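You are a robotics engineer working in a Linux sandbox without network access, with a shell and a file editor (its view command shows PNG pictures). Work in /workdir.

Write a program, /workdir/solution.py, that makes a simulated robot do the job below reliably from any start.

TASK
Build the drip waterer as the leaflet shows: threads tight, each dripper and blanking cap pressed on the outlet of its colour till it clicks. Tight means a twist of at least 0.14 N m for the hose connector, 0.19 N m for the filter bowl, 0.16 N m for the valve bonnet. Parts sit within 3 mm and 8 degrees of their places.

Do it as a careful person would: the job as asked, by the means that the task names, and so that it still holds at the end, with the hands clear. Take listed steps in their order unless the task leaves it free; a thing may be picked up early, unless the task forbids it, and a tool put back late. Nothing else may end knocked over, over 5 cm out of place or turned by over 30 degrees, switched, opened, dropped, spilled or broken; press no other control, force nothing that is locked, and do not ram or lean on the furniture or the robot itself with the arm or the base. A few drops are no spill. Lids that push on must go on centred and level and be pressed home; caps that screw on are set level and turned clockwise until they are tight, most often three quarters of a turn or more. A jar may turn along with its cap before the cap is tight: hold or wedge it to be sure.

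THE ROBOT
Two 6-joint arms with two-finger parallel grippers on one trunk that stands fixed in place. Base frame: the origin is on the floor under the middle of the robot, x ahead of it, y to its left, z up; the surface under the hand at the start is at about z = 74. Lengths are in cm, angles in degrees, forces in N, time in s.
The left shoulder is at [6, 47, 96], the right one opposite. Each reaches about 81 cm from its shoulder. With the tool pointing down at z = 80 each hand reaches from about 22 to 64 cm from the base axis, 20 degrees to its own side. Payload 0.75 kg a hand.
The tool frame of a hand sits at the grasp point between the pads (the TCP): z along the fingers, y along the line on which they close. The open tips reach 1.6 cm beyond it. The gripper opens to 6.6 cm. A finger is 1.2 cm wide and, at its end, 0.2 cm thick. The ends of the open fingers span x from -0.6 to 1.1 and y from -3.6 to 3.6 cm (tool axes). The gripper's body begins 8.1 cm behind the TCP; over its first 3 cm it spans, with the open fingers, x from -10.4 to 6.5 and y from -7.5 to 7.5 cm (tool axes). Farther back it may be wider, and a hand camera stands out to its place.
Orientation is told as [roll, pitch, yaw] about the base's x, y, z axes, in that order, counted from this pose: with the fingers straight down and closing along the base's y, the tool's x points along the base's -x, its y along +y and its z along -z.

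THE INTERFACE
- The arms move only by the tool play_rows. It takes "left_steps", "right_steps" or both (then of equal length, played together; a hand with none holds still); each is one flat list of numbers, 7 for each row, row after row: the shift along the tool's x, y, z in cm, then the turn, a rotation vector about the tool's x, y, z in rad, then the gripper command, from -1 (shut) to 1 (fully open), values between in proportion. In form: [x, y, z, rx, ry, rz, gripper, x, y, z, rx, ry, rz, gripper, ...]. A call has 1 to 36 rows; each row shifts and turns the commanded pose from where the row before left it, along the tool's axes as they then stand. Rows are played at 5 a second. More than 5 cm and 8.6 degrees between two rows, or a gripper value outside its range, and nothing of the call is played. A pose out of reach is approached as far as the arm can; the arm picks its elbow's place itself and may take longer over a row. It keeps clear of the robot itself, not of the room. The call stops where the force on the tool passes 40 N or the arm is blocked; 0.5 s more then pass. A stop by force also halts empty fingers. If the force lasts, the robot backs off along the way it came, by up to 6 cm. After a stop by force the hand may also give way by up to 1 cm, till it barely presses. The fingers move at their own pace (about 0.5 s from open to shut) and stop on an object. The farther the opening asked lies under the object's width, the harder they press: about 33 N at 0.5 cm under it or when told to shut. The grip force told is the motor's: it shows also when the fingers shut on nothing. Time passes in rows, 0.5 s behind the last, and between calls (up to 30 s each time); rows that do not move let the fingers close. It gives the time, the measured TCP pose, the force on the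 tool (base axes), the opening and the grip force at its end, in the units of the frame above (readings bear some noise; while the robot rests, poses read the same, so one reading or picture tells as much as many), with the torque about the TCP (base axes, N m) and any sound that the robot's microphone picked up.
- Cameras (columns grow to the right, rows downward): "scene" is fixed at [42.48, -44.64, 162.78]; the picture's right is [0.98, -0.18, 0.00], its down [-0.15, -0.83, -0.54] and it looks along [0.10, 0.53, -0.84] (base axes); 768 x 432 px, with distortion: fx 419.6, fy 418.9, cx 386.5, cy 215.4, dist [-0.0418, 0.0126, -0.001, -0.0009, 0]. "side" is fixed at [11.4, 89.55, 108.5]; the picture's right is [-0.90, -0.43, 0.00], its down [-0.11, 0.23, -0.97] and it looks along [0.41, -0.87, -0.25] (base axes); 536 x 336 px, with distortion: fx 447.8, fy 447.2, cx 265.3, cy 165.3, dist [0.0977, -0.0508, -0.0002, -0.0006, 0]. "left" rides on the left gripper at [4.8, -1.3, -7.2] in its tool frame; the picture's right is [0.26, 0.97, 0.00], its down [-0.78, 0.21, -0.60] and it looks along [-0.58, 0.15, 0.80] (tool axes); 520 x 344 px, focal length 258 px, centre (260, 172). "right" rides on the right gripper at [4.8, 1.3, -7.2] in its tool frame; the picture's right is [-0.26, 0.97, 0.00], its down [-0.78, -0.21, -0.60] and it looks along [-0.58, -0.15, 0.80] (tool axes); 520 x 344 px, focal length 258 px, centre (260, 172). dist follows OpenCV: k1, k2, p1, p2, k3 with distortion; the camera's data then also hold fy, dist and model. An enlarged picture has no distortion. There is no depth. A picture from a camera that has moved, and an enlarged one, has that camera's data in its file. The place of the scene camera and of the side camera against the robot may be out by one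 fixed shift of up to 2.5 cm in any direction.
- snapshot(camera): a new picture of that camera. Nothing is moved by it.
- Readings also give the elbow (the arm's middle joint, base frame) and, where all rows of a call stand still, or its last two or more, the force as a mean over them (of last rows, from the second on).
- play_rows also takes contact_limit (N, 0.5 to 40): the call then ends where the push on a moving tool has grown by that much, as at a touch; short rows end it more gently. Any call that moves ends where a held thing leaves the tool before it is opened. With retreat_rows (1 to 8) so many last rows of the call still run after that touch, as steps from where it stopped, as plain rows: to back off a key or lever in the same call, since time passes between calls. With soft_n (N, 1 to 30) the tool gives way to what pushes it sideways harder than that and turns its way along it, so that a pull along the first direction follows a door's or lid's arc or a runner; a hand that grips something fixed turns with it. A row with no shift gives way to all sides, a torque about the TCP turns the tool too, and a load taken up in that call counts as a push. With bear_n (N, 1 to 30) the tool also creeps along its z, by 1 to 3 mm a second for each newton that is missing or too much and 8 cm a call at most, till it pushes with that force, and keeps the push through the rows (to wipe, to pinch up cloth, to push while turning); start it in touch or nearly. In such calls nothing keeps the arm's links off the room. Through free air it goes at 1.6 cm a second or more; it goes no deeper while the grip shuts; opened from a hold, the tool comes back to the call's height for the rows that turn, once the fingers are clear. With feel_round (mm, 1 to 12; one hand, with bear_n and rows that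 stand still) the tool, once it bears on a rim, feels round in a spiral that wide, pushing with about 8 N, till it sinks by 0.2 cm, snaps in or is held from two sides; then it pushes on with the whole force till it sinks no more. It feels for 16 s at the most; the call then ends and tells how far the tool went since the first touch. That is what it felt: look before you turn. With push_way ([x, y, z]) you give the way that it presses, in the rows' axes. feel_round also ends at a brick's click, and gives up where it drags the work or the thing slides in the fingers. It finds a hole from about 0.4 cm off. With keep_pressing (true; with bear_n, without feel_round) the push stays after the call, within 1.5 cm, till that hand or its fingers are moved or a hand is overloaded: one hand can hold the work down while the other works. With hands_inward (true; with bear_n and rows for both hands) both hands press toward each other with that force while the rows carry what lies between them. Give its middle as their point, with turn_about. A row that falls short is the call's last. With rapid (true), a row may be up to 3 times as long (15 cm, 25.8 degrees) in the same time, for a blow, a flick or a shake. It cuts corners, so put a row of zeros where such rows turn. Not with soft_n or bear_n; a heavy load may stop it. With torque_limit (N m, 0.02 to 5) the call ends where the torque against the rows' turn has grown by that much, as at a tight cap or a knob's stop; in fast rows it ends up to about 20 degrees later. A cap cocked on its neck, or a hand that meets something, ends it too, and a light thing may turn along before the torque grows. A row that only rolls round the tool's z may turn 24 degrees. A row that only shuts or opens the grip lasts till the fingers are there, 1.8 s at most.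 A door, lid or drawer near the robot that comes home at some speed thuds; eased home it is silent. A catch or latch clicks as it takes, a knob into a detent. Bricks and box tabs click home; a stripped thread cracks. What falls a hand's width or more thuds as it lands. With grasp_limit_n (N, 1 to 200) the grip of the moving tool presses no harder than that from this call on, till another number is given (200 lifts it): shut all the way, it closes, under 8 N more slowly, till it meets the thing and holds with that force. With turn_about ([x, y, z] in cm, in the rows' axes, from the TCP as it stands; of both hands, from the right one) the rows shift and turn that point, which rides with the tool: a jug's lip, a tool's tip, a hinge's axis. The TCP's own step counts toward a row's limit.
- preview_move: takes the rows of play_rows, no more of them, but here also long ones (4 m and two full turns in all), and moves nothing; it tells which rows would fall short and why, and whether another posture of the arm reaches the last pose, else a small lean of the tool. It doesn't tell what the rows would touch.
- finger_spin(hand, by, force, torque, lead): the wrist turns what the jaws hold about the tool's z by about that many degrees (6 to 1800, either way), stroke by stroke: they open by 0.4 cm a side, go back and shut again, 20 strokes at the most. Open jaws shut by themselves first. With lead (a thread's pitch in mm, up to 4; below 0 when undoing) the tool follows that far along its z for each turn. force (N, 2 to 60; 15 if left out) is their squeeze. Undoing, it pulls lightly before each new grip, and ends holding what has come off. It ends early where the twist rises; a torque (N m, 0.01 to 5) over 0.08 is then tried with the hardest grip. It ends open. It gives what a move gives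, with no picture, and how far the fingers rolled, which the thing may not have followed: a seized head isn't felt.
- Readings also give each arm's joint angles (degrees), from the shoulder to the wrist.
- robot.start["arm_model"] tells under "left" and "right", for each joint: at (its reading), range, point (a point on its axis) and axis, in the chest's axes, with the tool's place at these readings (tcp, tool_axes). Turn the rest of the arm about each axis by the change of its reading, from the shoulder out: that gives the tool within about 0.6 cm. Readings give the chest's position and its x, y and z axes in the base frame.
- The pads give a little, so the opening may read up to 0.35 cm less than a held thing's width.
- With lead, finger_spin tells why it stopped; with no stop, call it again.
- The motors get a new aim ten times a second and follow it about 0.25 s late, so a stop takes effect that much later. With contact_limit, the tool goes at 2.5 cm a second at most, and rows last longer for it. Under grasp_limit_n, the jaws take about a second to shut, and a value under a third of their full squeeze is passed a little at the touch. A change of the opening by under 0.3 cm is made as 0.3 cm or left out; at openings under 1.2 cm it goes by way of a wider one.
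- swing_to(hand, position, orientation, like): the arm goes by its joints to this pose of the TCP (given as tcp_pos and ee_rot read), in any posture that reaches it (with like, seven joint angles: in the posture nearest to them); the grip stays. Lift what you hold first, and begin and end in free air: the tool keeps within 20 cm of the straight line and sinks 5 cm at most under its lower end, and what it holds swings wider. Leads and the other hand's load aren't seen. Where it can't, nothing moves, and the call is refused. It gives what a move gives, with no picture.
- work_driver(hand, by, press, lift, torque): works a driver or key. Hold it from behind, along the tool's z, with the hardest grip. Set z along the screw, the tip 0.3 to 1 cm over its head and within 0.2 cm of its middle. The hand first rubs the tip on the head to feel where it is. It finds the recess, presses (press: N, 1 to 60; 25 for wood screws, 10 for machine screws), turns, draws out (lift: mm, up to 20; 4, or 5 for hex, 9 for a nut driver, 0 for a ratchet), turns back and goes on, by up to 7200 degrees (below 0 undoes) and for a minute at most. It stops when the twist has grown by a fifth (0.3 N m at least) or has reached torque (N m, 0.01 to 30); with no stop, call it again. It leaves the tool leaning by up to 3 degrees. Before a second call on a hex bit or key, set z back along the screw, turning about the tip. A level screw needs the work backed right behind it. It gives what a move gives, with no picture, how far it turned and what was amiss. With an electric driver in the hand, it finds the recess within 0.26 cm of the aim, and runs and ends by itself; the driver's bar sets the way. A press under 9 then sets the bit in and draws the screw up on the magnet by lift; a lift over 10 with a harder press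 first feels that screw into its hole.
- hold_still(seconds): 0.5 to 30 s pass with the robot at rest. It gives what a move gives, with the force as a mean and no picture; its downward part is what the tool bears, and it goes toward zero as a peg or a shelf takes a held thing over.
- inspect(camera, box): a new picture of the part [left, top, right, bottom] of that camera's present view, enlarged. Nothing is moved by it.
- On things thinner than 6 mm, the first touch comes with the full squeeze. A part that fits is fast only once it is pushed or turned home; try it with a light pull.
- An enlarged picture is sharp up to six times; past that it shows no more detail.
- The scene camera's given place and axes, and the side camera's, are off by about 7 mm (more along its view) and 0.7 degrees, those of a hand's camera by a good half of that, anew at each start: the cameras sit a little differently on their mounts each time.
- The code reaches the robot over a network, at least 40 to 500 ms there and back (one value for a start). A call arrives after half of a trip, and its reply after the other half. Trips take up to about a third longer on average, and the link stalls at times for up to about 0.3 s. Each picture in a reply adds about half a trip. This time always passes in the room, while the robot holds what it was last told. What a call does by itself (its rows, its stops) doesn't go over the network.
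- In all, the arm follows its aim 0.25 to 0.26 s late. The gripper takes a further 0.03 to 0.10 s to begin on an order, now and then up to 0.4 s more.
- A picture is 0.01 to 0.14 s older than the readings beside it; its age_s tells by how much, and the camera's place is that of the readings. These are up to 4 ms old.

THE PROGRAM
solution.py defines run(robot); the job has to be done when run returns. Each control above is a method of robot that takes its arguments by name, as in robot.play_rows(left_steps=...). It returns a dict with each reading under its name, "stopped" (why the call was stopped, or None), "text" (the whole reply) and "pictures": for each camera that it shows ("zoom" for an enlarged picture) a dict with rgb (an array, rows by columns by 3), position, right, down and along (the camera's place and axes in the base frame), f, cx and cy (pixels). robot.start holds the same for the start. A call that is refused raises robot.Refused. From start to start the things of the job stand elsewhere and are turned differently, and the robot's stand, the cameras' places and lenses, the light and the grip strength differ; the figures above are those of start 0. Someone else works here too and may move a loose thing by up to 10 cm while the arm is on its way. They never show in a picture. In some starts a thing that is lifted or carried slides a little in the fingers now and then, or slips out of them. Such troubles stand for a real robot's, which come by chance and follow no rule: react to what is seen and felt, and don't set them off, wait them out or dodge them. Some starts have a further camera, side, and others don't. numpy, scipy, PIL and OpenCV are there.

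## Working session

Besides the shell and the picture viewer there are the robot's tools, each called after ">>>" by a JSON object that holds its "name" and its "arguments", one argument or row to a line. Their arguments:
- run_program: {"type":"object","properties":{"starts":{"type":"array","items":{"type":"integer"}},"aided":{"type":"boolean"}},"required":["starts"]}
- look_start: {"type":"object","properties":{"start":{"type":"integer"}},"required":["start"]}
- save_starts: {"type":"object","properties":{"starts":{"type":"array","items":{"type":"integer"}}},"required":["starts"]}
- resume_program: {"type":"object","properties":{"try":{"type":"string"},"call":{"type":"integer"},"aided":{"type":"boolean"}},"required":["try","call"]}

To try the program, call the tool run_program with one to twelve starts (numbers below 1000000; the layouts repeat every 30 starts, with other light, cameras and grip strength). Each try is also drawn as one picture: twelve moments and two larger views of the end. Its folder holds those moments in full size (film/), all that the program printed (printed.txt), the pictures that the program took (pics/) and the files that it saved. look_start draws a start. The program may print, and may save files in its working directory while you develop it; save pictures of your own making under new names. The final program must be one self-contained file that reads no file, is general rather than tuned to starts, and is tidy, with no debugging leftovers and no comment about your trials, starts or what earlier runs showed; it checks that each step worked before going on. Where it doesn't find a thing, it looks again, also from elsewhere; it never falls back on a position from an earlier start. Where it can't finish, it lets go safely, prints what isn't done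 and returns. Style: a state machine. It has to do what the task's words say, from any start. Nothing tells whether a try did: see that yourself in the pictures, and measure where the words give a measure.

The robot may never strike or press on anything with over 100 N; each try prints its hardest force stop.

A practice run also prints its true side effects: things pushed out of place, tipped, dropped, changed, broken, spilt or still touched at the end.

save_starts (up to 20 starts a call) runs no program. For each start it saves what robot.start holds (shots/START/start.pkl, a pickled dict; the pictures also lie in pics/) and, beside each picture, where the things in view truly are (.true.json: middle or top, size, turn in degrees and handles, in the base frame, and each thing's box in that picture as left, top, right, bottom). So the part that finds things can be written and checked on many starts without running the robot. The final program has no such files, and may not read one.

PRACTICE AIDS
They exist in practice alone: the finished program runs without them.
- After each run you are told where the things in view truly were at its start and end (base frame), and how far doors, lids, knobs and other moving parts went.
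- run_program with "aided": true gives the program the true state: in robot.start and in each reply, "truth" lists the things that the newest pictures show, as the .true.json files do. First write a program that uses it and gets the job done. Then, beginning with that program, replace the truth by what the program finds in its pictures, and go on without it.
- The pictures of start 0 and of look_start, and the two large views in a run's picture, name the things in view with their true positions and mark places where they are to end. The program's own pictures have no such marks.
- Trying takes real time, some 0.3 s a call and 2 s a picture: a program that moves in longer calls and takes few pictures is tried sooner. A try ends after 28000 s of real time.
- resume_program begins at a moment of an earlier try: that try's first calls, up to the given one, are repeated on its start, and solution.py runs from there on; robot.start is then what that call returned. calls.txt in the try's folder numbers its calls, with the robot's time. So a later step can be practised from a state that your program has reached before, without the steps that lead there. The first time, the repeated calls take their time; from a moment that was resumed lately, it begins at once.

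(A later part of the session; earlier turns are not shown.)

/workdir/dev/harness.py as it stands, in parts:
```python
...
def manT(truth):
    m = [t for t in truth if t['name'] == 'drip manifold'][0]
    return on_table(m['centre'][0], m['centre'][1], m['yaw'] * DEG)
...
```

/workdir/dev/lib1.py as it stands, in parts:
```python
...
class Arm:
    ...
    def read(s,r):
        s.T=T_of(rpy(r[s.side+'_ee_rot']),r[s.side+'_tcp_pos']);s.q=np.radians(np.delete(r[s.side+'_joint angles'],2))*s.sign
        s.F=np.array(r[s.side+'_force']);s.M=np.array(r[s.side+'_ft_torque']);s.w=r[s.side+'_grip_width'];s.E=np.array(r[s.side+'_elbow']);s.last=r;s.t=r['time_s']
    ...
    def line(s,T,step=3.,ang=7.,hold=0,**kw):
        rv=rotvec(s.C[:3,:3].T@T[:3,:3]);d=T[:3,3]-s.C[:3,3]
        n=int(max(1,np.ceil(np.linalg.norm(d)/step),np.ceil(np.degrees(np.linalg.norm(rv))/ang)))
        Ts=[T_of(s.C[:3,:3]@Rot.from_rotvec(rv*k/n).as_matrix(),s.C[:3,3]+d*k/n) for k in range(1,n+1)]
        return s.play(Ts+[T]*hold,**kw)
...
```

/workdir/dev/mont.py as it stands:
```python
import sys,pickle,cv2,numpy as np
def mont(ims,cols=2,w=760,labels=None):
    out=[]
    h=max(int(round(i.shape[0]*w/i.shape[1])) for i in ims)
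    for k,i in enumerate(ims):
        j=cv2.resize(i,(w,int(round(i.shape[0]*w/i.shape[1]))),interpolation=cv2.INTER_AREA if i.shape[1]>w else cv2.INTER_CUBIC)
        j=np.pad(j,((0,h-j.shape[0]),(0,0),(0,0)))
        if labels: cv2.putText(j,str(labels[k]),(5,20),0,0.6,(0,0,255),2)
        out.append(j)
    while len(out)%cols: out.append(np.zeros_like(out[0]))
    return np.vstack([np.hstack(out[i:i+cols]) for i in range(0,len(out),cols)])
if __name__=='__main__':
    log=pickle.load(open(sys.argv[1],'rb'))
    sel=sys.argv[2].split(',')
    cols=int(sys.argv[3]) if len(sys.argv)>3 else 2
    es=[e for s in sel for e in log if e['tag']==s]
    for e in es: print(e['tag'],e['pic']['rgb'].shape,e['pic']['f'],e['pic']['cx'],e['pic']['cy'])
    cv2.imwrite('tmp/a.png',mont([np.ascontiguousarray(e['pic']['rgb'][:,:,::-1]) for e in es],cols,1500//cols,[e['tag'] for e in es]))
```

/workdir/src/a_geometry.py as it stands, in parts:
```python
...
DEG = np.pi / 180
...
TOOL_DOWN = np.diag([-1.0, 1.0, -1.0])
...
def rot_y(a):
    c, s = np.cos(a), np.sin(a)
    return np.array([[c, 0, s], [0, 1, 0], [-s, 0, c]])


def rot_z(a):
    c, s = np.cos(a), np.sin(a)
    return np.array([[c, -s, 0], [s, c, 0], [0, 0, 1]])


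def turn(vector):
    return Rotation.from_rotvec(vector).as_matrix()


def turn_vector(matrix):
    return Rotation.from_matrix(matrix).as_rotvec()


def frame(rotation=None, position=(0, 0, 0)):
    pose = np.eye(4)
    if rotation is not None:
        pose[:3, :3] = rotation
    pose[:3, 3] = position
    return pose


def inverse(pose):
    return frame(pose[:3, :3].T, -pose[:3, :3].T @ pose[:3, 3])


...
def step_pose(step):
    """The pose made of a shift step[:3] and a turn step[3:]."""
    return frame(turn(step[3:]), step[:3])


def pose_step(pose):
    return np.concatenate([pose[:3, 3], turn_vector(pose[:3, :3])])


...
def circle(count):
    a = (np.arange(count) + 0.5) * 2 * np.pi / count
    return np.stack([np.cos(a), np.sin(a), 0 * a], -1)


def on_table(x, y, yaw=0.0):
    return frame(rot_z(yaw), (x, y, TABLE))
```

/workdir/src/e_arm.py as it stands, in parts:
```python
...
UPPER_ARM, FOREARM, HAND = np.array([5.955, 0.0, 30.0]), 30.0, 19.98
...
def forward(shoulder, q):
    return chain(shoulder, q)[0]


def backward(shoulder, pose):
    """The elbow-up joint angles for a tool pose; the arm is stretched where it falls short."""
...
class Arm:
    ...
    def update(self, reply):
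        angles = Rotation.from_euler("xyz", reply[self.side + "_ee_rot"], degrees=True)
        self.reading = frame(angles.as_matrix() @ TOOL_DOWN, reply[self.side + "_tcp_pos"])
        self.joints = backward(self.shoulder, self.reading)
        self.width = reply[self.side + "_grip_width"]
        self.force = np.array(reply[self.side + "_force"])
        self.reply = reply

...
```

```bash
cd /workdir; cat > dev/load.py <<'E'
import glob,pickle,sys,time
import numpy as np
np.set_printoptions(precision=2,suppress=True,linewidth=220)
for _f in sorted(glob.glob('/workdir/src/*.py')): exec(compile(open(_f).read(),_f,'exec'))
sys.path.insert(0,'/workdir/dev')
from mont import mont
def manT(truth):
    m=[t for t in truth if t['name']=='drip manifold'][0]
    return on_table(m['centre'][0],m['centre'][1],m['yaw']*DEG)
def dots(im,px,col,k=1,r=1):
    for p in np.reshape(px,(-1,2)):
        if np.all(np.abs(p)<5000): cv2.circle(im,tuple(np.int32(np.round(((p+.5)*k-.5)*8))),int(r*8),col,-1,cv2.LINE_AA,3)
def bgr(p,k=1,g=1):
    im=cv2.resize(p.rgb[:,:,::-1],None,fx=k,fy=k,interpolation=cv2.INTER_CUBIC)
    return np.ascontiguousarray((255*(im/255.)**g).astype(np.uint8))
def plot(series,w=500,h=330,title=''):
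    im=np.full((h,w,3),255,np.uint8);A=np.vstack([np.c_[x,y] for x,y in series]);lo,hi=A.min(0),A.max(0);lo,hi=lo-.05*(hi-lo)-1e-9,hi+.05*(hi-lo)+1e-9
    P=lambda a:np.c_[(a[:,0]-lo[0])/(hi[0]-lo[0])*w,(hi[1]-a[:,1])/(hi[1]-lo[1])*h]
    o=P(np.zeros((1,2)))[0].clip(-9,5000).astype(int);cv2.line(im,(o[0],0),(o[0],h),(200,200,200));cv2.line(im,(0,o[1]),(w,o[1]),(200,200,200))
    cols=[(255,0,0),(0,160,0),(0,0,255),(200,0,200),(0,160,200),(200,160,0),(0,0,0),(120,120,120)]
    for k,(x,y) in enumerate(series): dots(im,P(np.c_[x,y]),cols[k%8],r=2)
    cv2.putText(im,f'{title} x[{lo[0]:.2f},{hi[0]:.2f}] y[{lo[1]:.2f},{hi[1]:.2f}]',(3,14),0,.45,(0,0,0));cv2.rectangle(im,(0,0),(w-1,h-1),(0,0,0));return im
def getlog(run):
    return pickle.load(open(glob.glob(f'/workdir/runs/{run}*/log.pkl')[0] if '_' not in run else f'/workdir/runs/{run}/log.pkl','rb'))
def pdata(e):
    p=list(e['pics'].values())[0];return {**p,'rgb':cv2.imdecode(p['rgb'],1)}
def readT(r,side): return frame(Rotation.from_euler('xyz',r[side+'_ee_rot'],degrees=True).as_matrix()@TOOL_DOWN,r[side+'_tcp_pos'])
SH={'left':np.array([6,47,96.]),'right':np.array([6,-47,96.])}
def save(ims,cols=3,w=500,labels=None,name='a'): cv2.imwrite(f'/workdir/tmp/{name}.png',mont(ims,cols,w,labels))
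E
cat > tmp/t11.py <<'E'
exec(open('dev/load.py').read())
for s in (26,):
    log=getlog(f'010_start{s}');st=pickle.load(open(f'shots/{s}/start.pkl','rb'));S=SH['left']
    T=readT(st,'left');q=backward(S,T);a=q.copy();a[1]-=q[1]+q[2]+q[4]-np.pi;C=forward(S,a);print(a/DEG,q/DEG)
    for e in log:
        if e['kind']!='play_rows' or 'left_steps' not in e['kw']: continue
        rows=np.reshape(e['kw']['left_steps'],(-1,7))
        for r in rows: C=C@step_pose(r[:6])
        a2=backward(S,C);q2=backward(S,readT(e['r'],'left'))
        if 56<e['n']<125: print(e['n'],len(rows),'da',(a2-a)/DEG,'dq',(q2-q)/DEG,'lag',(a2-q2)/DEG,np.array(e['r']['left_force']).round())
        a,q=a2,q2
E
python3 tmp/t11.py | sed 's/  */ /g'
```

```text
[-16.85 0.85 95.58 0.11 83.57 -16.86] [-16.85 1.52 95.58 0.11 83.57 -16.86]
58 12 da [ 2.9 61.29 -48.41 -0.11 -13.2 59.02] dq [ 2.82 60.27 -47.65 -0.1 -12.65 58.33] lag [ 0.1 -0.3 -0.35 -0.14 -0.28 0.03] [-12. 5. -1.]
59 3 da [-0.11 1.46 6.3 -0.05 -7.74 -0.27] dq [-0.02 1.67 5.35 -0.01 -7.83 -0.17] lag [ 0.01 -0.5 0.61 -0.19 -0.19 -0.08] [ 3. -0. 4.]
60 2 da [-0.08 0.4 0.04 -0.04 -1.39 -0.11] dq [-0.01 0.3 0.22 -0.14 -1.46 -0.02] lag [-0.06 -0.4 0.43 -0.09 -0.12 -0.16] [ 2. -0. 3.]
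61 1 da [-0.21 0.02 -0.02 0.1 -0.1 -0. ] dq [ 0.01 0.12 -0.04 -0.05 0.05 0.02] lag [-0.28 -0.5 0.44 0.05 -0.28 -0.19] [0. 1. 3.]
62 1 da [-0.07 -0.02 -0.07 0.12 -0.08 -0.01] dq [-0.04 0.12 0.03 0.04 -0.05 -0.05] lag [-0.31 -0.63 0.35 0.12 -0.3 -0.15] [-8. 5. 1.]
63 1 da [-0.04 -0.04 -0.57 0.08 0.01 -0.01] dq [ 0. 0.13 -0.45 0. 0.11 0.19] lag [-0.35 -0.8 0.23 0.2 -0.4 -0.35] [-5. 3. 1.]
64 1 da [-0.03 -0.03 0.01 0.07 0.43 -0.02] dq [-0.07 -0.01 0.11 0.09 -0.15 -0.1 ] lag [-0.31 -0.82 0.13 0.18 0.18 -0.27] [ 6. -2. 2.]
65 1 da [ 0.03 -0.02 -0.19 0. 0.49 -0.02] dq [-0.02 0.06 -0.06 0.18 0.81 -0.09] lag [-0.26 -0.9 0.01 0. -0.14 -0.19] [-8. 5. -2.]
66 1 da [ 0.02 -0.01 -0.3 -0.21 -0.32 -0.01] dq [-0.07 -0.02 -0.02 0. -0.19 -0.16] lag [-0.17 -0.89 -0.27 -0.21 -0.27 -0.04] [-6. 3. 0.]
67 1 da [ 0.24 -0.01 -0.19 -0.12 -0.03 0.03] dq [-0.01 -0.02 -0.4 0.01 -0.03 -0.02] lag [ 0.08 -0.88 -0.07 -0.34 -0.27 0.01] [-10. 5. -1.]
68 1 da [ 0.12 0.03 0.53 -0.15 0.33 0.04] dq [ 0.01 0.01 0.34 -0.24 -0.13 -0.01] lag [ 0.19 -0.87 0.13 -0.25 0.2 0.06] [ 3. -2. 1.]
69 1 da [ 0.12 -0.02 -0.05 0.14 0.03 0.07] dq [ 0.09 0.02 -0.05 -0. 0.49 0.18] lag [ 0.22 -0.91 0.13 -0.11 -0.26 -0.05] [-6. 3. -1.]
70 1 da [ 0.03 -0.02 -0.54 0.05 -0.51 -0. ] dq [ 0.07 -0. -0.7 0.01 0.03 -0.04] lag [ 0.17 -0.93 0.28 -0.07 -0.79 -0.02] [-6. 2. 0.]
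71 6 da [-0.05 0.06 2.6 0.04 -1.58 -0.01] dq [ 0.08 0.01 2.2 0.02 -1.89 0.04] lag [ 0.04 -0.88 0.69 -0.05 -0.48 -0.06] [ 3. -2. 3.]
72 5 da [0. 0. 0. 0. 0. 0.] dq [-0.01 0.02 0.05 0.05 0.01 -0.03] lag [ 0.05 -0.91 0.63 -0.1 -0.49 -0.04] [ 4. -2. 2.]
73 11 da [ 10.36 -33.04 39.01 0.15 -5.66 -49.95] dq [ 10.33 -32.17 39.41 0.08 -6.2 -49.52] lag [ 0.08 -1.79 0.23 -0.02 0.05 -0.47] [ 9. -3. 0.]
74 3 da [-0.18 6.65 4.09 -0.09 -9.15 -0.47] dq [-0.01 4.88 3.63 -0.17 -8.31 -0.78] lag [-0.09 -0.02 0.69 0.06 -0.78 -0.15] [ 2. -1. 5.]
75 2 da [-0.18 -1.06 1.08 0.06 -2.56 0.79] dq [-0.1 0.16 1.19 0.11 -2.81 0.6 ] lag [-0.17 -1.23 0.58 0.01 -0.52 0.03] [ 6. -1. 1.]
76 1 da [-0.22 -0.45 -0. -0.12 0.31 -0.02] dq [-0.24 -0.02 0.2 0.06 -0.04 0.03] lag [-0.15 -1.66 0.37 -0.17 -0.17 -0.02] [ 8. -1. -1.]
77 1 da [ 0.29 -0.5 -0.1 -0.06 -0.01 -0.03] dq [ 0.03 -0.29 -0.01 -0.01 0.08 0.04] lag [ 0.1 -1.86 0.28 -0.22 -0.27 -0.09] [ 7. -2. -2.]
78 1 da [ 0.13 -0.2 -0.53 -0.11 -0.28 -0.03] dq [ 0.22 -0.15 0.09 -0.29 -0.16 -0.11] lag [ 0.01 -1.91 -0.34 -0.05 -0.39 -0.01] [-1. -1. -3.]
79 1 da [-0.2 -0.02 -0.21 0.18 0.32 -0.01] dq [ 0.03 -0.09 0.02 0.04 -0.24 0.01] lag [-0.21 -1.84 -0.58 0.09 0.17 -0.03] [-1. 0. -5.]
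80 3 da [-0.13 3.86 -0.02 0.17 -0.34 -0.26] dq [-0.11 2.21 -0.21 0.24 -0.04 -0.03] lag [-0.23 -0.19 -0.38 0.02 -0.14 -0.26] [-6. 3. 2.]
81 5 da [0. 0. 0. 0. 0. 0.] dq [-0.02 0.06 -0.15 0. 0.08 -0.02] lag [-0.21 -0.26 -0.24 0.02 -0.22 -0.23] [-7. 3. 1.]
82 8 da [ 2.2 12.62 -33.18 -0.07 21.06 21.48] dq [ 1.7 12.59 -32.87 0.06 20.78 20.79] lag [ 0.29 -0.22 -0.54 -0.1 0.05 0.46] [-10. 3. -2.]
83 3 da [ 0.07 2.05 5.51 -0.14 -8.38 0.17] dq [ 0.21 2.36 3.99 -0.22 -7.44 0.71] lag [ 0.15 -0.53 0.97 -0.02 -0.89 -0.07] [ 2. -1. 3.]
84 3 da [-0.15 0.48 0.61 0.08 -2.11 -0.5 ] dq [-0.04 0.4 1.23 0.03 -2.85 -0.67] lag [ 0.05 -0.45 0.35 0.03 -0.14 0.1 ] [ 3. -0. 3.]
85 1 da [-0.24 -0.04 -0.6 0.02 0.34 0.02] dq [-0.21 0.03 0.05 0.09 0.23 -0.06] lag [ 0.02 -0.51 -0.3 -0.05 -0.03 0.18] [-6. 2. -0.]
86 1 da [ 0.24 -0. -0.56 0.01 0.37 0.01] dq [-0.01 0.02 -0.65 0.01 0.53 0.06] lag [ 0.28 -0.54 -0.2 -0.06 -0.18 0.13] [-10. 3. -1.]
87 1 da [ 0.11 0.03 -0.02 -0.07 -0. 0.01] dq [ 0.13 -0.04 -0.06 0.01 0. 0.12] lag [ 0.26 -0.48 -0.16 -0.13 -0.19 0.01] [-10. 2. -1.]
88 4 da [-0. 0.47 0.39 -0.06 -0.9 0.01] dq [ 0.14 0.39 0. -0.09 -0.9 0.01] lag [ 0.12 -0.41 0.23 -0.11 -0.19 0.01] [-2. -0. 3.]
89 5 da [0. 0. 0. 0. 0. 0.] dq [ 0.03 0.08 -0.06 -0.01 0.08 0.03] lag [ 0.09 -0.49 0.29 -0.1 -0.27 -0.02] [-0. -0. 3.]
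90 7 da [ 4.13 7.74 -23.69 0.09 18.11 31.26] dq [ 4.14 7.48 -22.8 -0.14 17.55 30.92] lag [ 0.08 -0.23 -0.6 0.14 0.29 0.33] [-14. 3. -2.]
91 3 da [-0.13 1.43 6.35 0.18 -8.34 0.04] dq [-0.05 1.74 5.05 0.07 -7.4 0.5 ] lag [-0. -0.54 0.7 0.24 -0.65 -0.13] [3. 0. 4.]
92 2 da [-0.09 0.3 0.26 0.1 -1.68 -0.37] dq [ 0.04 0.24 0.43 0.18 -2.03 -0.36] lag [-0.13 -0.49 0.53 0.17 -0.3 -0.14] [ 4. -0. 3.]
93 1 da [-0.28 -0.01 0.01 -0.13 0.35 -0.04] dq [-0.26 0.16 -0.01 0.01 0.3 -0.17] lag [-0.15 -0.66 0.56 0.03 -0.24 -0.01] [-4. 0. 2.]
94 1 da [ 0.26 -0.03 -0.56 -0.03 -0. 0. ] dq [-0.07 -0.05 0.04 -0. 0. 0.03] lag [ 0.18 -0.64 -0.04 -0.01 -0.24 -0.03] [-10. 2. 0.]
95 1 da [ 0.19 -0.01 -0.27 -0.06 0.13 0. ] dq [ 0.21 0.02 -0.11 -0.05 0.01 0.02] lag [ 0.15 -0.67 -0.2 -0.02 -0.12 -0.05] [-11. 2. -1.]
96 3 da [-0.01 0.25 0.32 -0.03 -1.02 0.02] dq [-0.03 -0.02 0.01 0.07 -0.71 -0.03] lag [ 0.17 -0.4 0.1 -0.12 -0.43 0. ] [-0. -0. 2.]
97 5 da [0. 0. 0. 0. 0. 0.] dq [ 0.01 0.01 0.02 -0. -0.03 0.11] lag [ 0.16 -0.41 0.08 -0.12 -0.4 -0.11] [-3. -0. 1.]
98 8 da [ -2.95 -29.58 35.6 -0.14 -4.79 -30.85] dq [ -2.37 -27.77 35.17 -0.43 -5.07 -30.05] lag [-0.42 -2.21 0.52 0.17 -0.11 -0.91] [ 9. -2. -0.]
99 3 da [-0.42 6.38 4.3 0.34 -8.92 -0.88] dq [-0.79 4.05 4.54 0.36 -8.61 -1.57] lag [-0.06 0.12 0.28 0.15 -0.42 -0.21] [3. 1. 4.]
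100 2 da [ 0.69 -0.1 0.38 -0.02 -1.96 1.19] dq [ 0.39 0.03 0.46 -0.03 -1.97 0.96] lag [ 0.24 -0.02 0.2 0.17 -0.41 0.02] [ 0. -0. 4.]
101 1 da [-0.02 -0.03 -0.1 -0.07 -0.02 -0.02] dq [ 0.08 0.1 0.1 -0.01 -0.1 0.09] lag [ 0.14 -0.15 0. 0.1 -0.33 -0.09] [-2. -0. 3.]
102 1 da [-0.23 -0.05 -0.6 -0.06 0.01 -0.02] dq [-0. 0.03 -0.06 0.01 -0.16 -0. ] lag [-0.09 -0.22 -0.54 0.03 -0.16 -0.11] [-7. 2. 0.]
103 1 da [-0.09 -0.04 -0.18 -0.04 0.47 -0.03] dq [-0.01 -0.02 0. 0. -0.09 -0.01] lag [-0.17 -0.24 -0.71 -0.02 0.39 -0.13] [-8. 3. 0.]
104 1 da [-0.09 -0.03 -0.31 -0.05 0.57 -0.03] dq [-0.12 0.07 -0.21 0. 0.15 -0.13] lag [-0.14 -0.33 -0.81 -0.07 0.82 -0.03] [-7. 3. -1.]
105 1 da [ 0.02 -0.03 -0.18 -0.02 0.53 -0.02] dq [ 0.01 0.02 -0.48 -0.12 0.76 -0.04] lag [-0.13 -0.38 -0.51 0.03 0.6 -0.01] [-7. 2. 0.]
106 1 da [ 0.03 -0.01 0.1 0.17 0.1 -0.01] dq [-0.01 0.06 -0.12 -0. 0.16 -0.01] lag [-0.1 -0.46 -0.28 0.2 0.54 -0.01] [-3. 1. 0.]
107 1 da [ 0.02 -0.02 0.55 0.1 0.08 -0.01] dq [-0.05 -0.01 0.01 0.22 0.31 -0.17] lag [-0.03 -0.47 0.26 0.08 0.32 0.15] [ 1. -1. 1.]
108 1 da [ 0.03 -0.02 0.12 -0.15 -0.42 -0. ] dq [-0.01 -0.02 0.05 -0. -0.03 -0.01] lag [ 0.01 -0.47 0.32 -0.07 -0.07 0.15] [0. 0. 3.]
109 1 da [ 0.2 -0.03 0.21 -0.06 -0.42 -0. ] dq [ 0.01 0.01 0.42 -0.01 -0.43 0.03] lag [ 0.2 -0.5 0.11 -0.12 -0.06 0.12] [ 4. -0. 3.]
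110 1 da [ 0.04 -0.04 -0.08 -0.08 -0.2 -0. ] dq [ 0.02 0.05 -0.02 0.02 -0.33 0.12] lag [ 0.22 -0.6 0.05 -0.22 0.07 -0. ] [ 4. -1. 3.]
111 3 da [ 0.03 0.09 0.58 -0.11 -1.08 -0.13] dq [ 0.06 -0.03 0.34 0.01 -0.71 -0.02] lag [ 0.18 -0.48 0.29 -0.33 -0.3 -0.11] [ 4. -1. 3.]
112 5 da [0. 0. 0. 0. 0. 0.] dq [ 0.01 0.05 0.02 -0.01 0.03 -0.09] lag [ 0.17 -0.53 0.27 -0.33 -0.33 -0.02] [ 3. -1. 2.]
113 8 da [-13.13 6.86 -21.7 -0.34 16.81 29.74] dq [-12.77 6.63 -20.9 -0.67 16.04 29.21] lag [-0.19 -0.31 -0.54 -0. 0.43 0.51] [-9. 4. -1.]
114 3 da [-0.17 2.2 5.37 0.53 -8.53 0.19] dq [-0.11 1.98 4.36 0.23 -7.71 0.69] lag [-0.25 -0.08 0.47 0.3 -0.4 0.01] [ 2. -1. 3.]
115 4 da [-0.05 1.06 0.08 0.32 -1.68 -0.5 ] dq [-0.03 1.28 0.27 0.37 -1.73 -0.05] lag [-0.27 -0.3 0.28 0.25 -0.35 -0.44] [-0. 1. 2.]
116 1 da [-0.02 -0.05 -0.62 -0.15 -0.02 -0.22] dq [-0.02 0.09 -0.01 0.05 -0.22 -0.13] lag [-0.27 -0.44 -0.34 0.05 -0.15 -0.53] [-7. 4. 0.]
117 1 da [ 0. -0.05 -0.31 -0.1 0.54 -0.16] dq [-0.1 0.09 -0.17 0.05 0.15 -0.83] lag [-0.16 -0.58 -0.47 -0.1 0.25 0.14] [-6. 4. -1.]
118 1 da [ 0.21 -0.04 -0.45 -0.06 0.63 0.04] dq [-0.01 0. -0.06 0. 0.29 -0.02] lag [ 0.06 -0.62 -0.86 -0.16 0.59 0.2 ] [-6. 4. -2.]
119 1 da [ 0.08 -0.03 -0.4 -0.08 0.37 0.04] dq [-0. -0.04 -0.58 0.06 0.48 0.05] lag [ 0.14 -0.61 -0.68 -0.3 0.48 0.19] [-8. 4. -2.]
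120 1 da [ 0.08 -0.01 0.08 -0.14 0.05 0.04] dq [ 0.11 0.06 -0.26 -0.25 0.43 0.21] lag [ 0.12 -0.68 -0.35 -0.19 0.1 0.01] [-8. 4. -1.]
121 1 da [ 0. -0. 0.55 0.14 -0.3 0.02] dq [ 0.02 -0.03 0.01 0.05 -0.11 0. ] lag [ 0.1 -0.65 0.2 -0.1 -0.1 0.04] [ 3. -1. 1.]
122 1 da [-0.02 -0.02 0.35 0. -0.31 0.02] dq [ 0.04 0.03 0.39 -0.01 -0.42 0.06] lag [ 0.03 -0.71 0.16 -0.1 0.02 0. ] [ 5. -2. 2.]
123 1 da [-0.21 -0.03 -0. -0.01 0.04 0.02] dq [-0.04 -0.03 0.19 -0.05 -0.04 -0.02] lag [-0.14 -0.72 -0.04 -0.05 0.09 0.04] [ 5. -1. 2.]
124 1 da [-0.02 -0.04 -0.1 0.06 -0.05 0.02] dq [-0.03 -0.02 0.08 -0. -0.06 -0.03] lag [-0.13 -0.74 -0.22 0.01 0.1 0.09] [-2. 1. -1.]
```

```bash
cd /workdir; cat > tmp/t12.py <<'E'
exec(open('dev/load.py').read())
out=pickle.load(open('tmp/cal2.pkl','rb'))
def fit(O,S,feat,sig,free=False,sc=(.02,.0006)):
    mount=inverse(O[0]['e']['T'])@O[0]['e']['cam']
    for o in O:
        o['Tr']=o['e']['cam']@inverse(mount);o['q']=backward(S,o['Tr']);o['L']=np.linalg.cholesky(np.linalg.inv(np.linalg.inv(o['info'])+np.diag([sc[0]]*3+[sc[1]]*3)**2)).T
    def res(x,raw=False):
        M=frame(None,(x[13],x[14],0))@O[0]['M']@frame(rot_z(x[12]));r=[]
        for o in O:
            Tt=feat(S,o['q']+x[:6],o,x[15:]);C=Tt@mount@step_pose(x[6:12]);d=pose_step(o['T']@inverse(inverse(C)@M))
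            if raw:
                Tm=M@inverse(o['T'])@inverse(mount@step_pose(x[6:12]));r.append(np.concatenate([Tm[:3,3]-Tt[:3,3],turn_vector(Tm[:3,:3]@Tt[:3,:3].T)/DEG]))
            else: r.append(o['L']@d)
        if raw: return np.array(r)
        return np.concatenate(r+[x[:6]/.05,x[6:9]/.4,x[9:12]/.007,x[12:15]/([.005,.04,.04] if not free else [.005,1,1]),x[15:]/sig])
    r=least_squares(res,np.zeros(15+len(sig)));return r,res(r.x,True)
def f0(S,q,o,x): return forward(S,q)
def f1(S,q,o,x): return forward(S,q+np.array([0,x[0]*o['g'][1],x[1]*o['g'][2],x[2]*o['g'][3],x[3]*o['g'][4],0])*DEG)
def f2(S,q,o,x): return forward(S+[0,0,x[0]],q)
def f3(S,q,o,x): return forward(S,q+np.sign(o['dq']-[0,-.5*DEG,0,0,0,0])*x*DEG)
def f4(S,q,o,x): return forward(S,q+(q-[0,.5,1.3,0,1.3,0])*x)
def f5(S,q,o,x): return frame(None,S)@frame(turn([x[0],x[1],0]))@forward(0*S,q)
for name,f,sig in (('off',f0,[]),('grav',f1,[.3,.3,2,2]),('z',f2,[1]),('backlash',f3,[.3]*6),('scale',f4,[.03]*6),('tilt',f5,[.02]*2)):
  print(name)
  for s in out:
    for side in ('left','right'):
        O=[o for o in out[s] if o['e']['side']==side]
        r,raw=fit(O,SH[side],f,np.array(sig),True);x=r.x
        print(' ',s,side[0],'cost %.0f'%(2*r.cost),'rms',raw.std(0),'M',x[13:15],'cam',x[6:9],'x',np.round(x[15:],3).tolist())
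E
python3 tmp/t12.py | sed 's/  */ /g'
```

```text
off
 28 l cost 77 rms [0.05 0.04 0.03 0.08 0.11 0.05] M [ 0.24 -0.59] cam [-0.16 -0.07 -0.12] x []
 28 r cost 92 rms [0.04 0.03 0.03 0.06 0.09 0.05] M [ 0.48 -0.25] cam [ 0.39 -0.43 -0.56] x []
 25 l cost 101 rms [0.04 0.04 0.04 0.08 0.12 0.04] M [ 0.81 -0.4 ] cam [ 0.25 0.23 -0.29] x []
 25 r cost 86 rms [0.03 0.04 0.03 0.07 0.07 0.06] M [0.4 0.04] cam [ 0.15 -0.18 -0.27] x []
 2 l cost 82 rms [0.04 0.04 0.03 0.06 0.09 0.06] M [ 0.43 -0.41] cam [ 0.2 -0.63 0.4 ] x []
 2 r cost 179 rms [0.05 0.05 0.04 0.09 0.12 0.08] M [0.28 0.3 ] cam [-0.53 -0.25 -0.83] x []
 16 l cost 66 rms [0.03 0.02 0.02 0.06 0.09 0.06] M [ 0.44 -0.13] cam [ 0.19 0. -0.7 ] x []
 16 r cost 99 rms [0.03 0.03 0.04 0.07 0.06 0.07] M [0.51 0.71] cam [ 0.1 -0.54 -0.15] x []
grav
 28 l cost 73 rms [0.05 0.04 0.03 0.07 0.11 0.05] M [ 0.26 -0.61] cam [-0.15 -0.07 -0.13] x [-0.007, -0.097, -0.096, 0.05]
 28 r cost 76 rms [0.04 0.03 0.03 0.06 0.1 0.04] M [ 0.5 -0.32] cam [ 0.38 -0.46 -0.52] x [0.01, 0.028, 0.527, 0.05]
 25 l cost 84 rms [0.04 0.04 0.04 0.08 0.12 0.03] M [ 0.83 -0.39] cam [ 0.24 0.23 -0.29] x [-0.006, -0.045, 0.368, 0.004]
 25 r cost 70 rms [0.03 0.03 0.03 0.07 0.08 0.05] M [0.45 0.06] cam [ 0.16 -0.19 -0.24] x [-0.011, -0.021, 0.248, 0.33]
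 2 l cost 70 rms [0.04 0.04 0.03 0.05 0.1 0.05] M [ 0.47 -0.44] cam [ 0.2 -0.61 0.4 ] x [-0.009, -0.034, 0.326, 0.09]
 2 r cost 149 rms [0.05 0.05 0.04 0.1 0.12 0.07] M [0.3 0.3] cam [-0.51 -0.29 -0.76] x [0.008, -0.042, 0.496, 0.443]
 16 l cost 58 rms [0.03 0.02 0.03 0.05 0.09 0.05] M [ 0.46 -0.1 ] cam [ 0.18 -0.02 -0.67] x [0.012, 0.007, 0.032, 0.275]
 16 r cost 71 rms [0.03 0.02 0.04 0.08 0.07 0.06] M [0.56 0.7 ] cam [ 0.09 -0.55 -0.13] x [-0.021, 0.061, 0.314, 0.356]
z
 28 l cost 72 rms [0.05 0.03 0.03 0.08 0.11 0.05] M [ 0.26 -0.58] cam [-0.15 0.01 -0.23] x [-0.219]
 28 r cost 62 rms [0.04 0.02 0.02 0.06 0.08 0.03] M [ 0.48 -0.26] cam [ 0.4 -0.27 -0.77] x [-0.43]
 25 l cost 92 rms [0.04 0.04 0.04 0.08 0.11 0.03] M [ 0.85 -0.36] cam [ 0.26 0.31 -0.39] x [-0.213]
 25 r cost 46 rms [0.02 0.02 0.03 0.05 0.06 0.03] M [ 0.4 -0.06] cam [ 0.16 -0.02 -0.46] x [-0.415]
 2 l cost 52 rms [0.04 0.03 0.02 0.05 0.08 0.05] M [ 0.51 -0.36] cam [ 0.2 -0.47 0.21] x [-0.413]
 2 r cost 116 rms [0.05 0.04 0.03 0.09 0.09 0.05] M [0.3 0.21] cam [-0.51 -0.02 -1.11] x [-0.607]
 16 l cost 53 rms [0.03 0.02 0.02 0.05 0.08 0.04] M [ 0.52 -0.09] cam [ 0.19 0.11 -0.83] x [-0.258]
 16 r cost 63 rms [0.03 0.03 0.04 0.08 0.07 0.06] M [0.48 0.56] cam [ 0.09 -0.37 -0.37] x [-0.442]
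backlash
 28 l cost 75 rms [0.05 0.04 0.03 0.08 0.11 0.05] M [ 0.23 -0.6 ] cam [-0.15 -0.07 -0.13] x [0.002, 0.008, 0.008, 0.004, 0.003, 0.015]
 28 r cost 88 rms [0.04 0.03 0.03 0.06 0.1 0.05] M [ 0.49 -0.25] cam [ 0.38 -0.43 -0.56] x [0.006, -0.002, 0.002, 0.01, 0.01, -0.003]
 25 l cost 89 rms [0.04 0.05 0.04 0.08 0.12 0.03] M [ 0.79 -0.41] cam [ 0.25 0.23 -0.28] x [-0.001, 0.019, 0.0, 0.008, -0.002, -0.017]
 25 r cost 83 rms [0.03 0.03 0.03 0.07 0.07 0.06] M [0.41 0.04] cam [ 0.15 -0.17 -0.28] x [-0.006, -0.005, -0.008, -0.006, 0.006, 0.005]
 2 l cost 80 rms [0.04 0.04 0.03 0.06 0.09 0.06] M [ 0.42 -0.42] cam [ 0.2 -0.63 0.4 ] x [-0.002, 0.004, 0.0, -0.008, -0.002, 0.0]
 2 r cost 173 rms [0.05 0.05 0.04 0.1 0.11 0.08] M [0.28 0.28] cam [-0.52 -0.26 -0.82] x [-0.001, 0.007, -0.008, -0.007, -0.022, 0.008]
 16 l cost 58 rms [0.03 0.02 0.02 0.06 0.09 0.06] M [ 0.42 -0.11] cam [ 0.18 -0.01 -0.68] x [-0.003, 0.012, -0.006, -0.03, 0.002, -0.006]
 16 r cost 93 rms [0.03 0.02 0.04 0.08 0.06 0.06] M [0.51 0.72] cam [ 0.1 -0.53 -0.15] x [-0.001, -0.004, 0.002, 0.018, -0.006, 0.03]
scale
 28 l cost 74 rms [0.05 0.04 0.03 0.08 0.11 0.05] M [ 0.27 -0.61] cam [-0.16 -0.04 -0.17] x [-0.001, -0.001, -0.001, 0.002, 0.0, 0.0]
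 28 r cost 70 rms [0.04 0.03 0.02 0.05 0.1 0.04] M [ 0.44 -0.33] cam [ 0.38 -0.47 -0.55] x [-0.0, 0.0, -0.0, -0.006, 0.001, 0.0]
 25 l cost 84 rms [0.04 0.05 0.04 0.08 0.13 0.04] M [ 0.82 -0.39] cam [ 0.25 0.24 -0.34] x [-0.0, -0.001, -0.001, -0.002, 0.0, 0.0]
 25 r cost 74 rms [0.03 0.03 0.03 0.08 0.08 0.05] M [0.44 0.07] cam [ 0.15 -0.17 -0.27] x [-0.0, -0.001, 0.0, -0.002, -0.0, 0.0]
 2 l cost 68 rms [0.04 0.03 0.03 0.05 0.1 0.05] M [ 0.5 -0.47] cam [ 0.2 -0.59 0.35] x [-0.002, -0.001, 0.002, -0.002, 0.002, 0.0]
 2 r cost 154 rms [0.05 0.05 0.04 0.1 0.12 0.06] M [0.34 0.33] cam [-0.52 -0.25 -0.83] x [-0.002, 0.001, 0.002, -0.004, -0.0, -0.0]
 16 l cost 63 rms [0.03 0.02 0.02 0.05 0.1 0.05] M [ 0.44 -0.13] cam [ 0.18 -0. -0.69] x [-0.0, -0.0, -0.001, -0.001, -0.001, -0.0]
 16 r cost 71 rms [0.03 0.02 0.04 0.08 0.06 0.06] M [0.55 0.71] cam [ 0.09 -0.57 -0.12] x [0.001, -0.001, 0.001, -0.004, -0.0, -0.0]
tilt
 28 l cost 66 rms [0.04 0.03 0.03 0.06 0.1 0.05] M [ 0.24 -0.6 ] cam [-0.17 -0.06 -0.14] x [-0.006, -0.003]
 28 r cost 77 rms [0.04 0.03 0.03 0.06 0.1 0.04] M [ 0.54 -0.35] cam [ 0.38 -0.46 -0.55] x [-0.007, 0.009]
 25 l cost 79 rms [0.04 0.04 0.04 0.07 0.11 0.03] M [ 0.8 -0.36] cam [ 0.23 0.23 -0.33] x [0.002, 0.006]
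 25 r cost 82 rms [0.03 0.03 0.03 0.07 0.08 0.06] M [ 0.44 -0.01] cam [ 0.15 -0.19 -0.26] x [-0.003, 0.004]
 2 l cost 73 rms [0.03 0.03 0.03 0.05 0.09 0.06] M [ 0.45 -0.38] cam [ 0.19 -0.62 0.38] x [0.002, 0.005]
 2 r cost 115 rms [0.03 0.04 0.03 0.08 0.08 0.07] M [0.44 0.09] cam [-0.52 -0.29 -0.85] x [-0.003, 0.013]
 16 l cost 62 rms [0.03 0.02 0.02 0.05 0.09 0.06] M [ 0.44 -0.15] cam [ 0.19 0. -0.7 ] x [-0.003, -0.005]
 16 r cost 92 rms [0.04 0.02 0.04 0.07 0.07 0.07] M [0.53 0.63] cam [ 0.09 -0.55 -0.16] x [-0.004, 0.005]
```

```bash
cd /workdir; cat > tmp/t12.py <<'E'
exec(open('dev/load.py').read())
out=pickle.load(open('tmp/cal2.pkl','rb'))
def fwd(S,q,x):
    r1 = rot_z(q[0]);r2 = r1 @ rot_y(q[1]);r3 = r2 @ rot_y(q[2]);r4 = r3 @ rot_z(q[3]);r5 = r4 @ rot_y(q[4])
    elbow = S+r1@[x.get('r',0),0,x.get('z',0)] + r2 @ (UPPER_ARM*(1+x.get('ua',0)/30));wrist = elbow + (FOREARM+x.get('fa',0)) * r3[:, 2]
    return frame(r5 @ rot_z(q[5]), wrist + HAND * r5[:, 2])
def fit(O,S,P,sc=(.02,.0006)):
    mount=inverse(O[0]['e']['T'])@O[0]['e']['cam']
    for o in O:
        o['Tr']=o['e']['cam']@inverse(mount);o['q']=backward(S,o['Tr']);o['L']=np.linalg.cholesky(np.linalg.inv(np.linalg.inv(o['info'])+np.diag([sc[0]]*3+[sc[1]]*3)**2)).T
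    def res(x):
        M=frame(None,(x[13],x[14],0))@O[0]['M']@frame(rot_z(x[12]));r=[];X=dict(zip(P,x[15:]))
        for o in O:
            q=o['q']+x[:6]+np.array([0,X.get('g1',0)*o['g'][1],X.get('g2',0)*o['g'][2],X.get('g3',0)*o['g'][3],X.get('g3',0)*o['g'][4],0])*DEG
            Tt=fwd(S,q,X);C=Tt@mount@step_pose(x[6:12]);T=o['T'].copy();T[:3,3]*=1+X.get('s',0)/100;T[2,3]*=1+X.get('f',0)/100;T=step_pose(np.array([0,0,0,0,0,0.]))@T
            r.append(o['L']@pose_step(T@inverse(inverse(C)@M)))
        return np.concatenate(r+[x[:6]/.05,x[6:9]/.4,x[9:12]/.007,x[12:15]/[.005,.04,.04],x[15:]/1.])
    return least_squares(res,np.zeros(15+len(P)))
for P in ([],['s'],['f'],['r'],['r','z'],['ua'],['fa'],['ua','fa'],['g1'],['g1','g2','g3'],['r','z','s']):
  R=[fit([o for o in out[s] if o['e']['side']==side],SH[side],P) for s in out for side in ('left','right')]
  print(P,[round(2*r.cost) for r in R],round(sum(2*r.cost for r in R)));print(np.array([r.x[15:] for r in R]).T)
E
python3 tmp/t12.py | sed 's/  */ /g'
```

```text
[] [243, 100, 496, 121, 248, 254, 149, 403] 2014
[]
['s'] [242, 100, 489, 121, 248, 252, 149, 393] 1995
[[-0.03 -0.02 -0.21 -0.04 0. -0.14 -0.03 -0.38]]
['f'] [242, 96, 494, 120, 248, 245, 147, 399] 1991
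[[-0.03 -0.23 -0.15 -0.12 -0.07 -0.41 -0.18 -0.3 ]]
['r'] [131, 99, 357, 110, 124, 195, 84, 262] 1364
[[-0.45 -0.03 -0.44 -0.14 -0.48 -0.34 -0.36 -0.54]]
['r', 'z'] [118, 67, 342, 54, 98, 113, 74, 139] 1006
[[-0.46 -0.06 -0.46 -0.12 -0.5 -0.34 -0.39 -0.47]
 [-0.34 -0.45 -0.27 -0.47 -0.38 -0.69 -0.23 -0.75]]
['ua'] [218, 96, 424, 98, 219, 228, 146, 256] 1684
[[-0.14 -0.06 -0.21 -0.13 -0.15 -0.13 -0.07 -0.38]]
['fa'] [186, 100, 422, 121, 204, 243, 109, 341] 1725
[[-0.16 0. -0.19 -0.02 -0.14 -0.08 -0.13 -0.23]]
['ua', 'fa'] [154, 96, 314, 97, 161, 210, 104, 219] 1356
[[-0.16 -0.06 -0.27 -0.13 -0.18 -0.15 -0.08 -0.35]
 [-0.18 -0. -0.24 -0.02 -0.16 -0.1 -0.13 -0.18]]
['g1'] [222, 100, 442, 121, 225, 248, 114, 398] 1869
[[ 0.04 0. 0.05 -0.01 0.03 0.02 0.04 0.02]]
['g1', 'g2', 'g3'] [210, 94, 435, 110, 219, 219, 106, 325] 1717
[[ 0.05 0.01 0.05 0.01 0.04 0.03 0.05 0.03]
 [-0.2 -0.01 -0.14 -0.02 -0.09 -0.04 0. 0.2 ]
 [ 0.2 0.25 0.09 0.32 0.14 0.48 0.25 0.72]]
['r', 'z', 's'] [113, 67, 324, 54, 94, 112, 72, 120] 956
[[-0.48 -0.06 -0.49 -0.12 -0.51 -0.33 -0.4 -0.49]
 [-0.34 -0.45 -0.26 -0.47 -0.4 -0.69 -0.23 -0.74]
 [-0.18 -0.01 -0.36 -0.04 -0.19 -0.16 -0.14 -0.51]]
```

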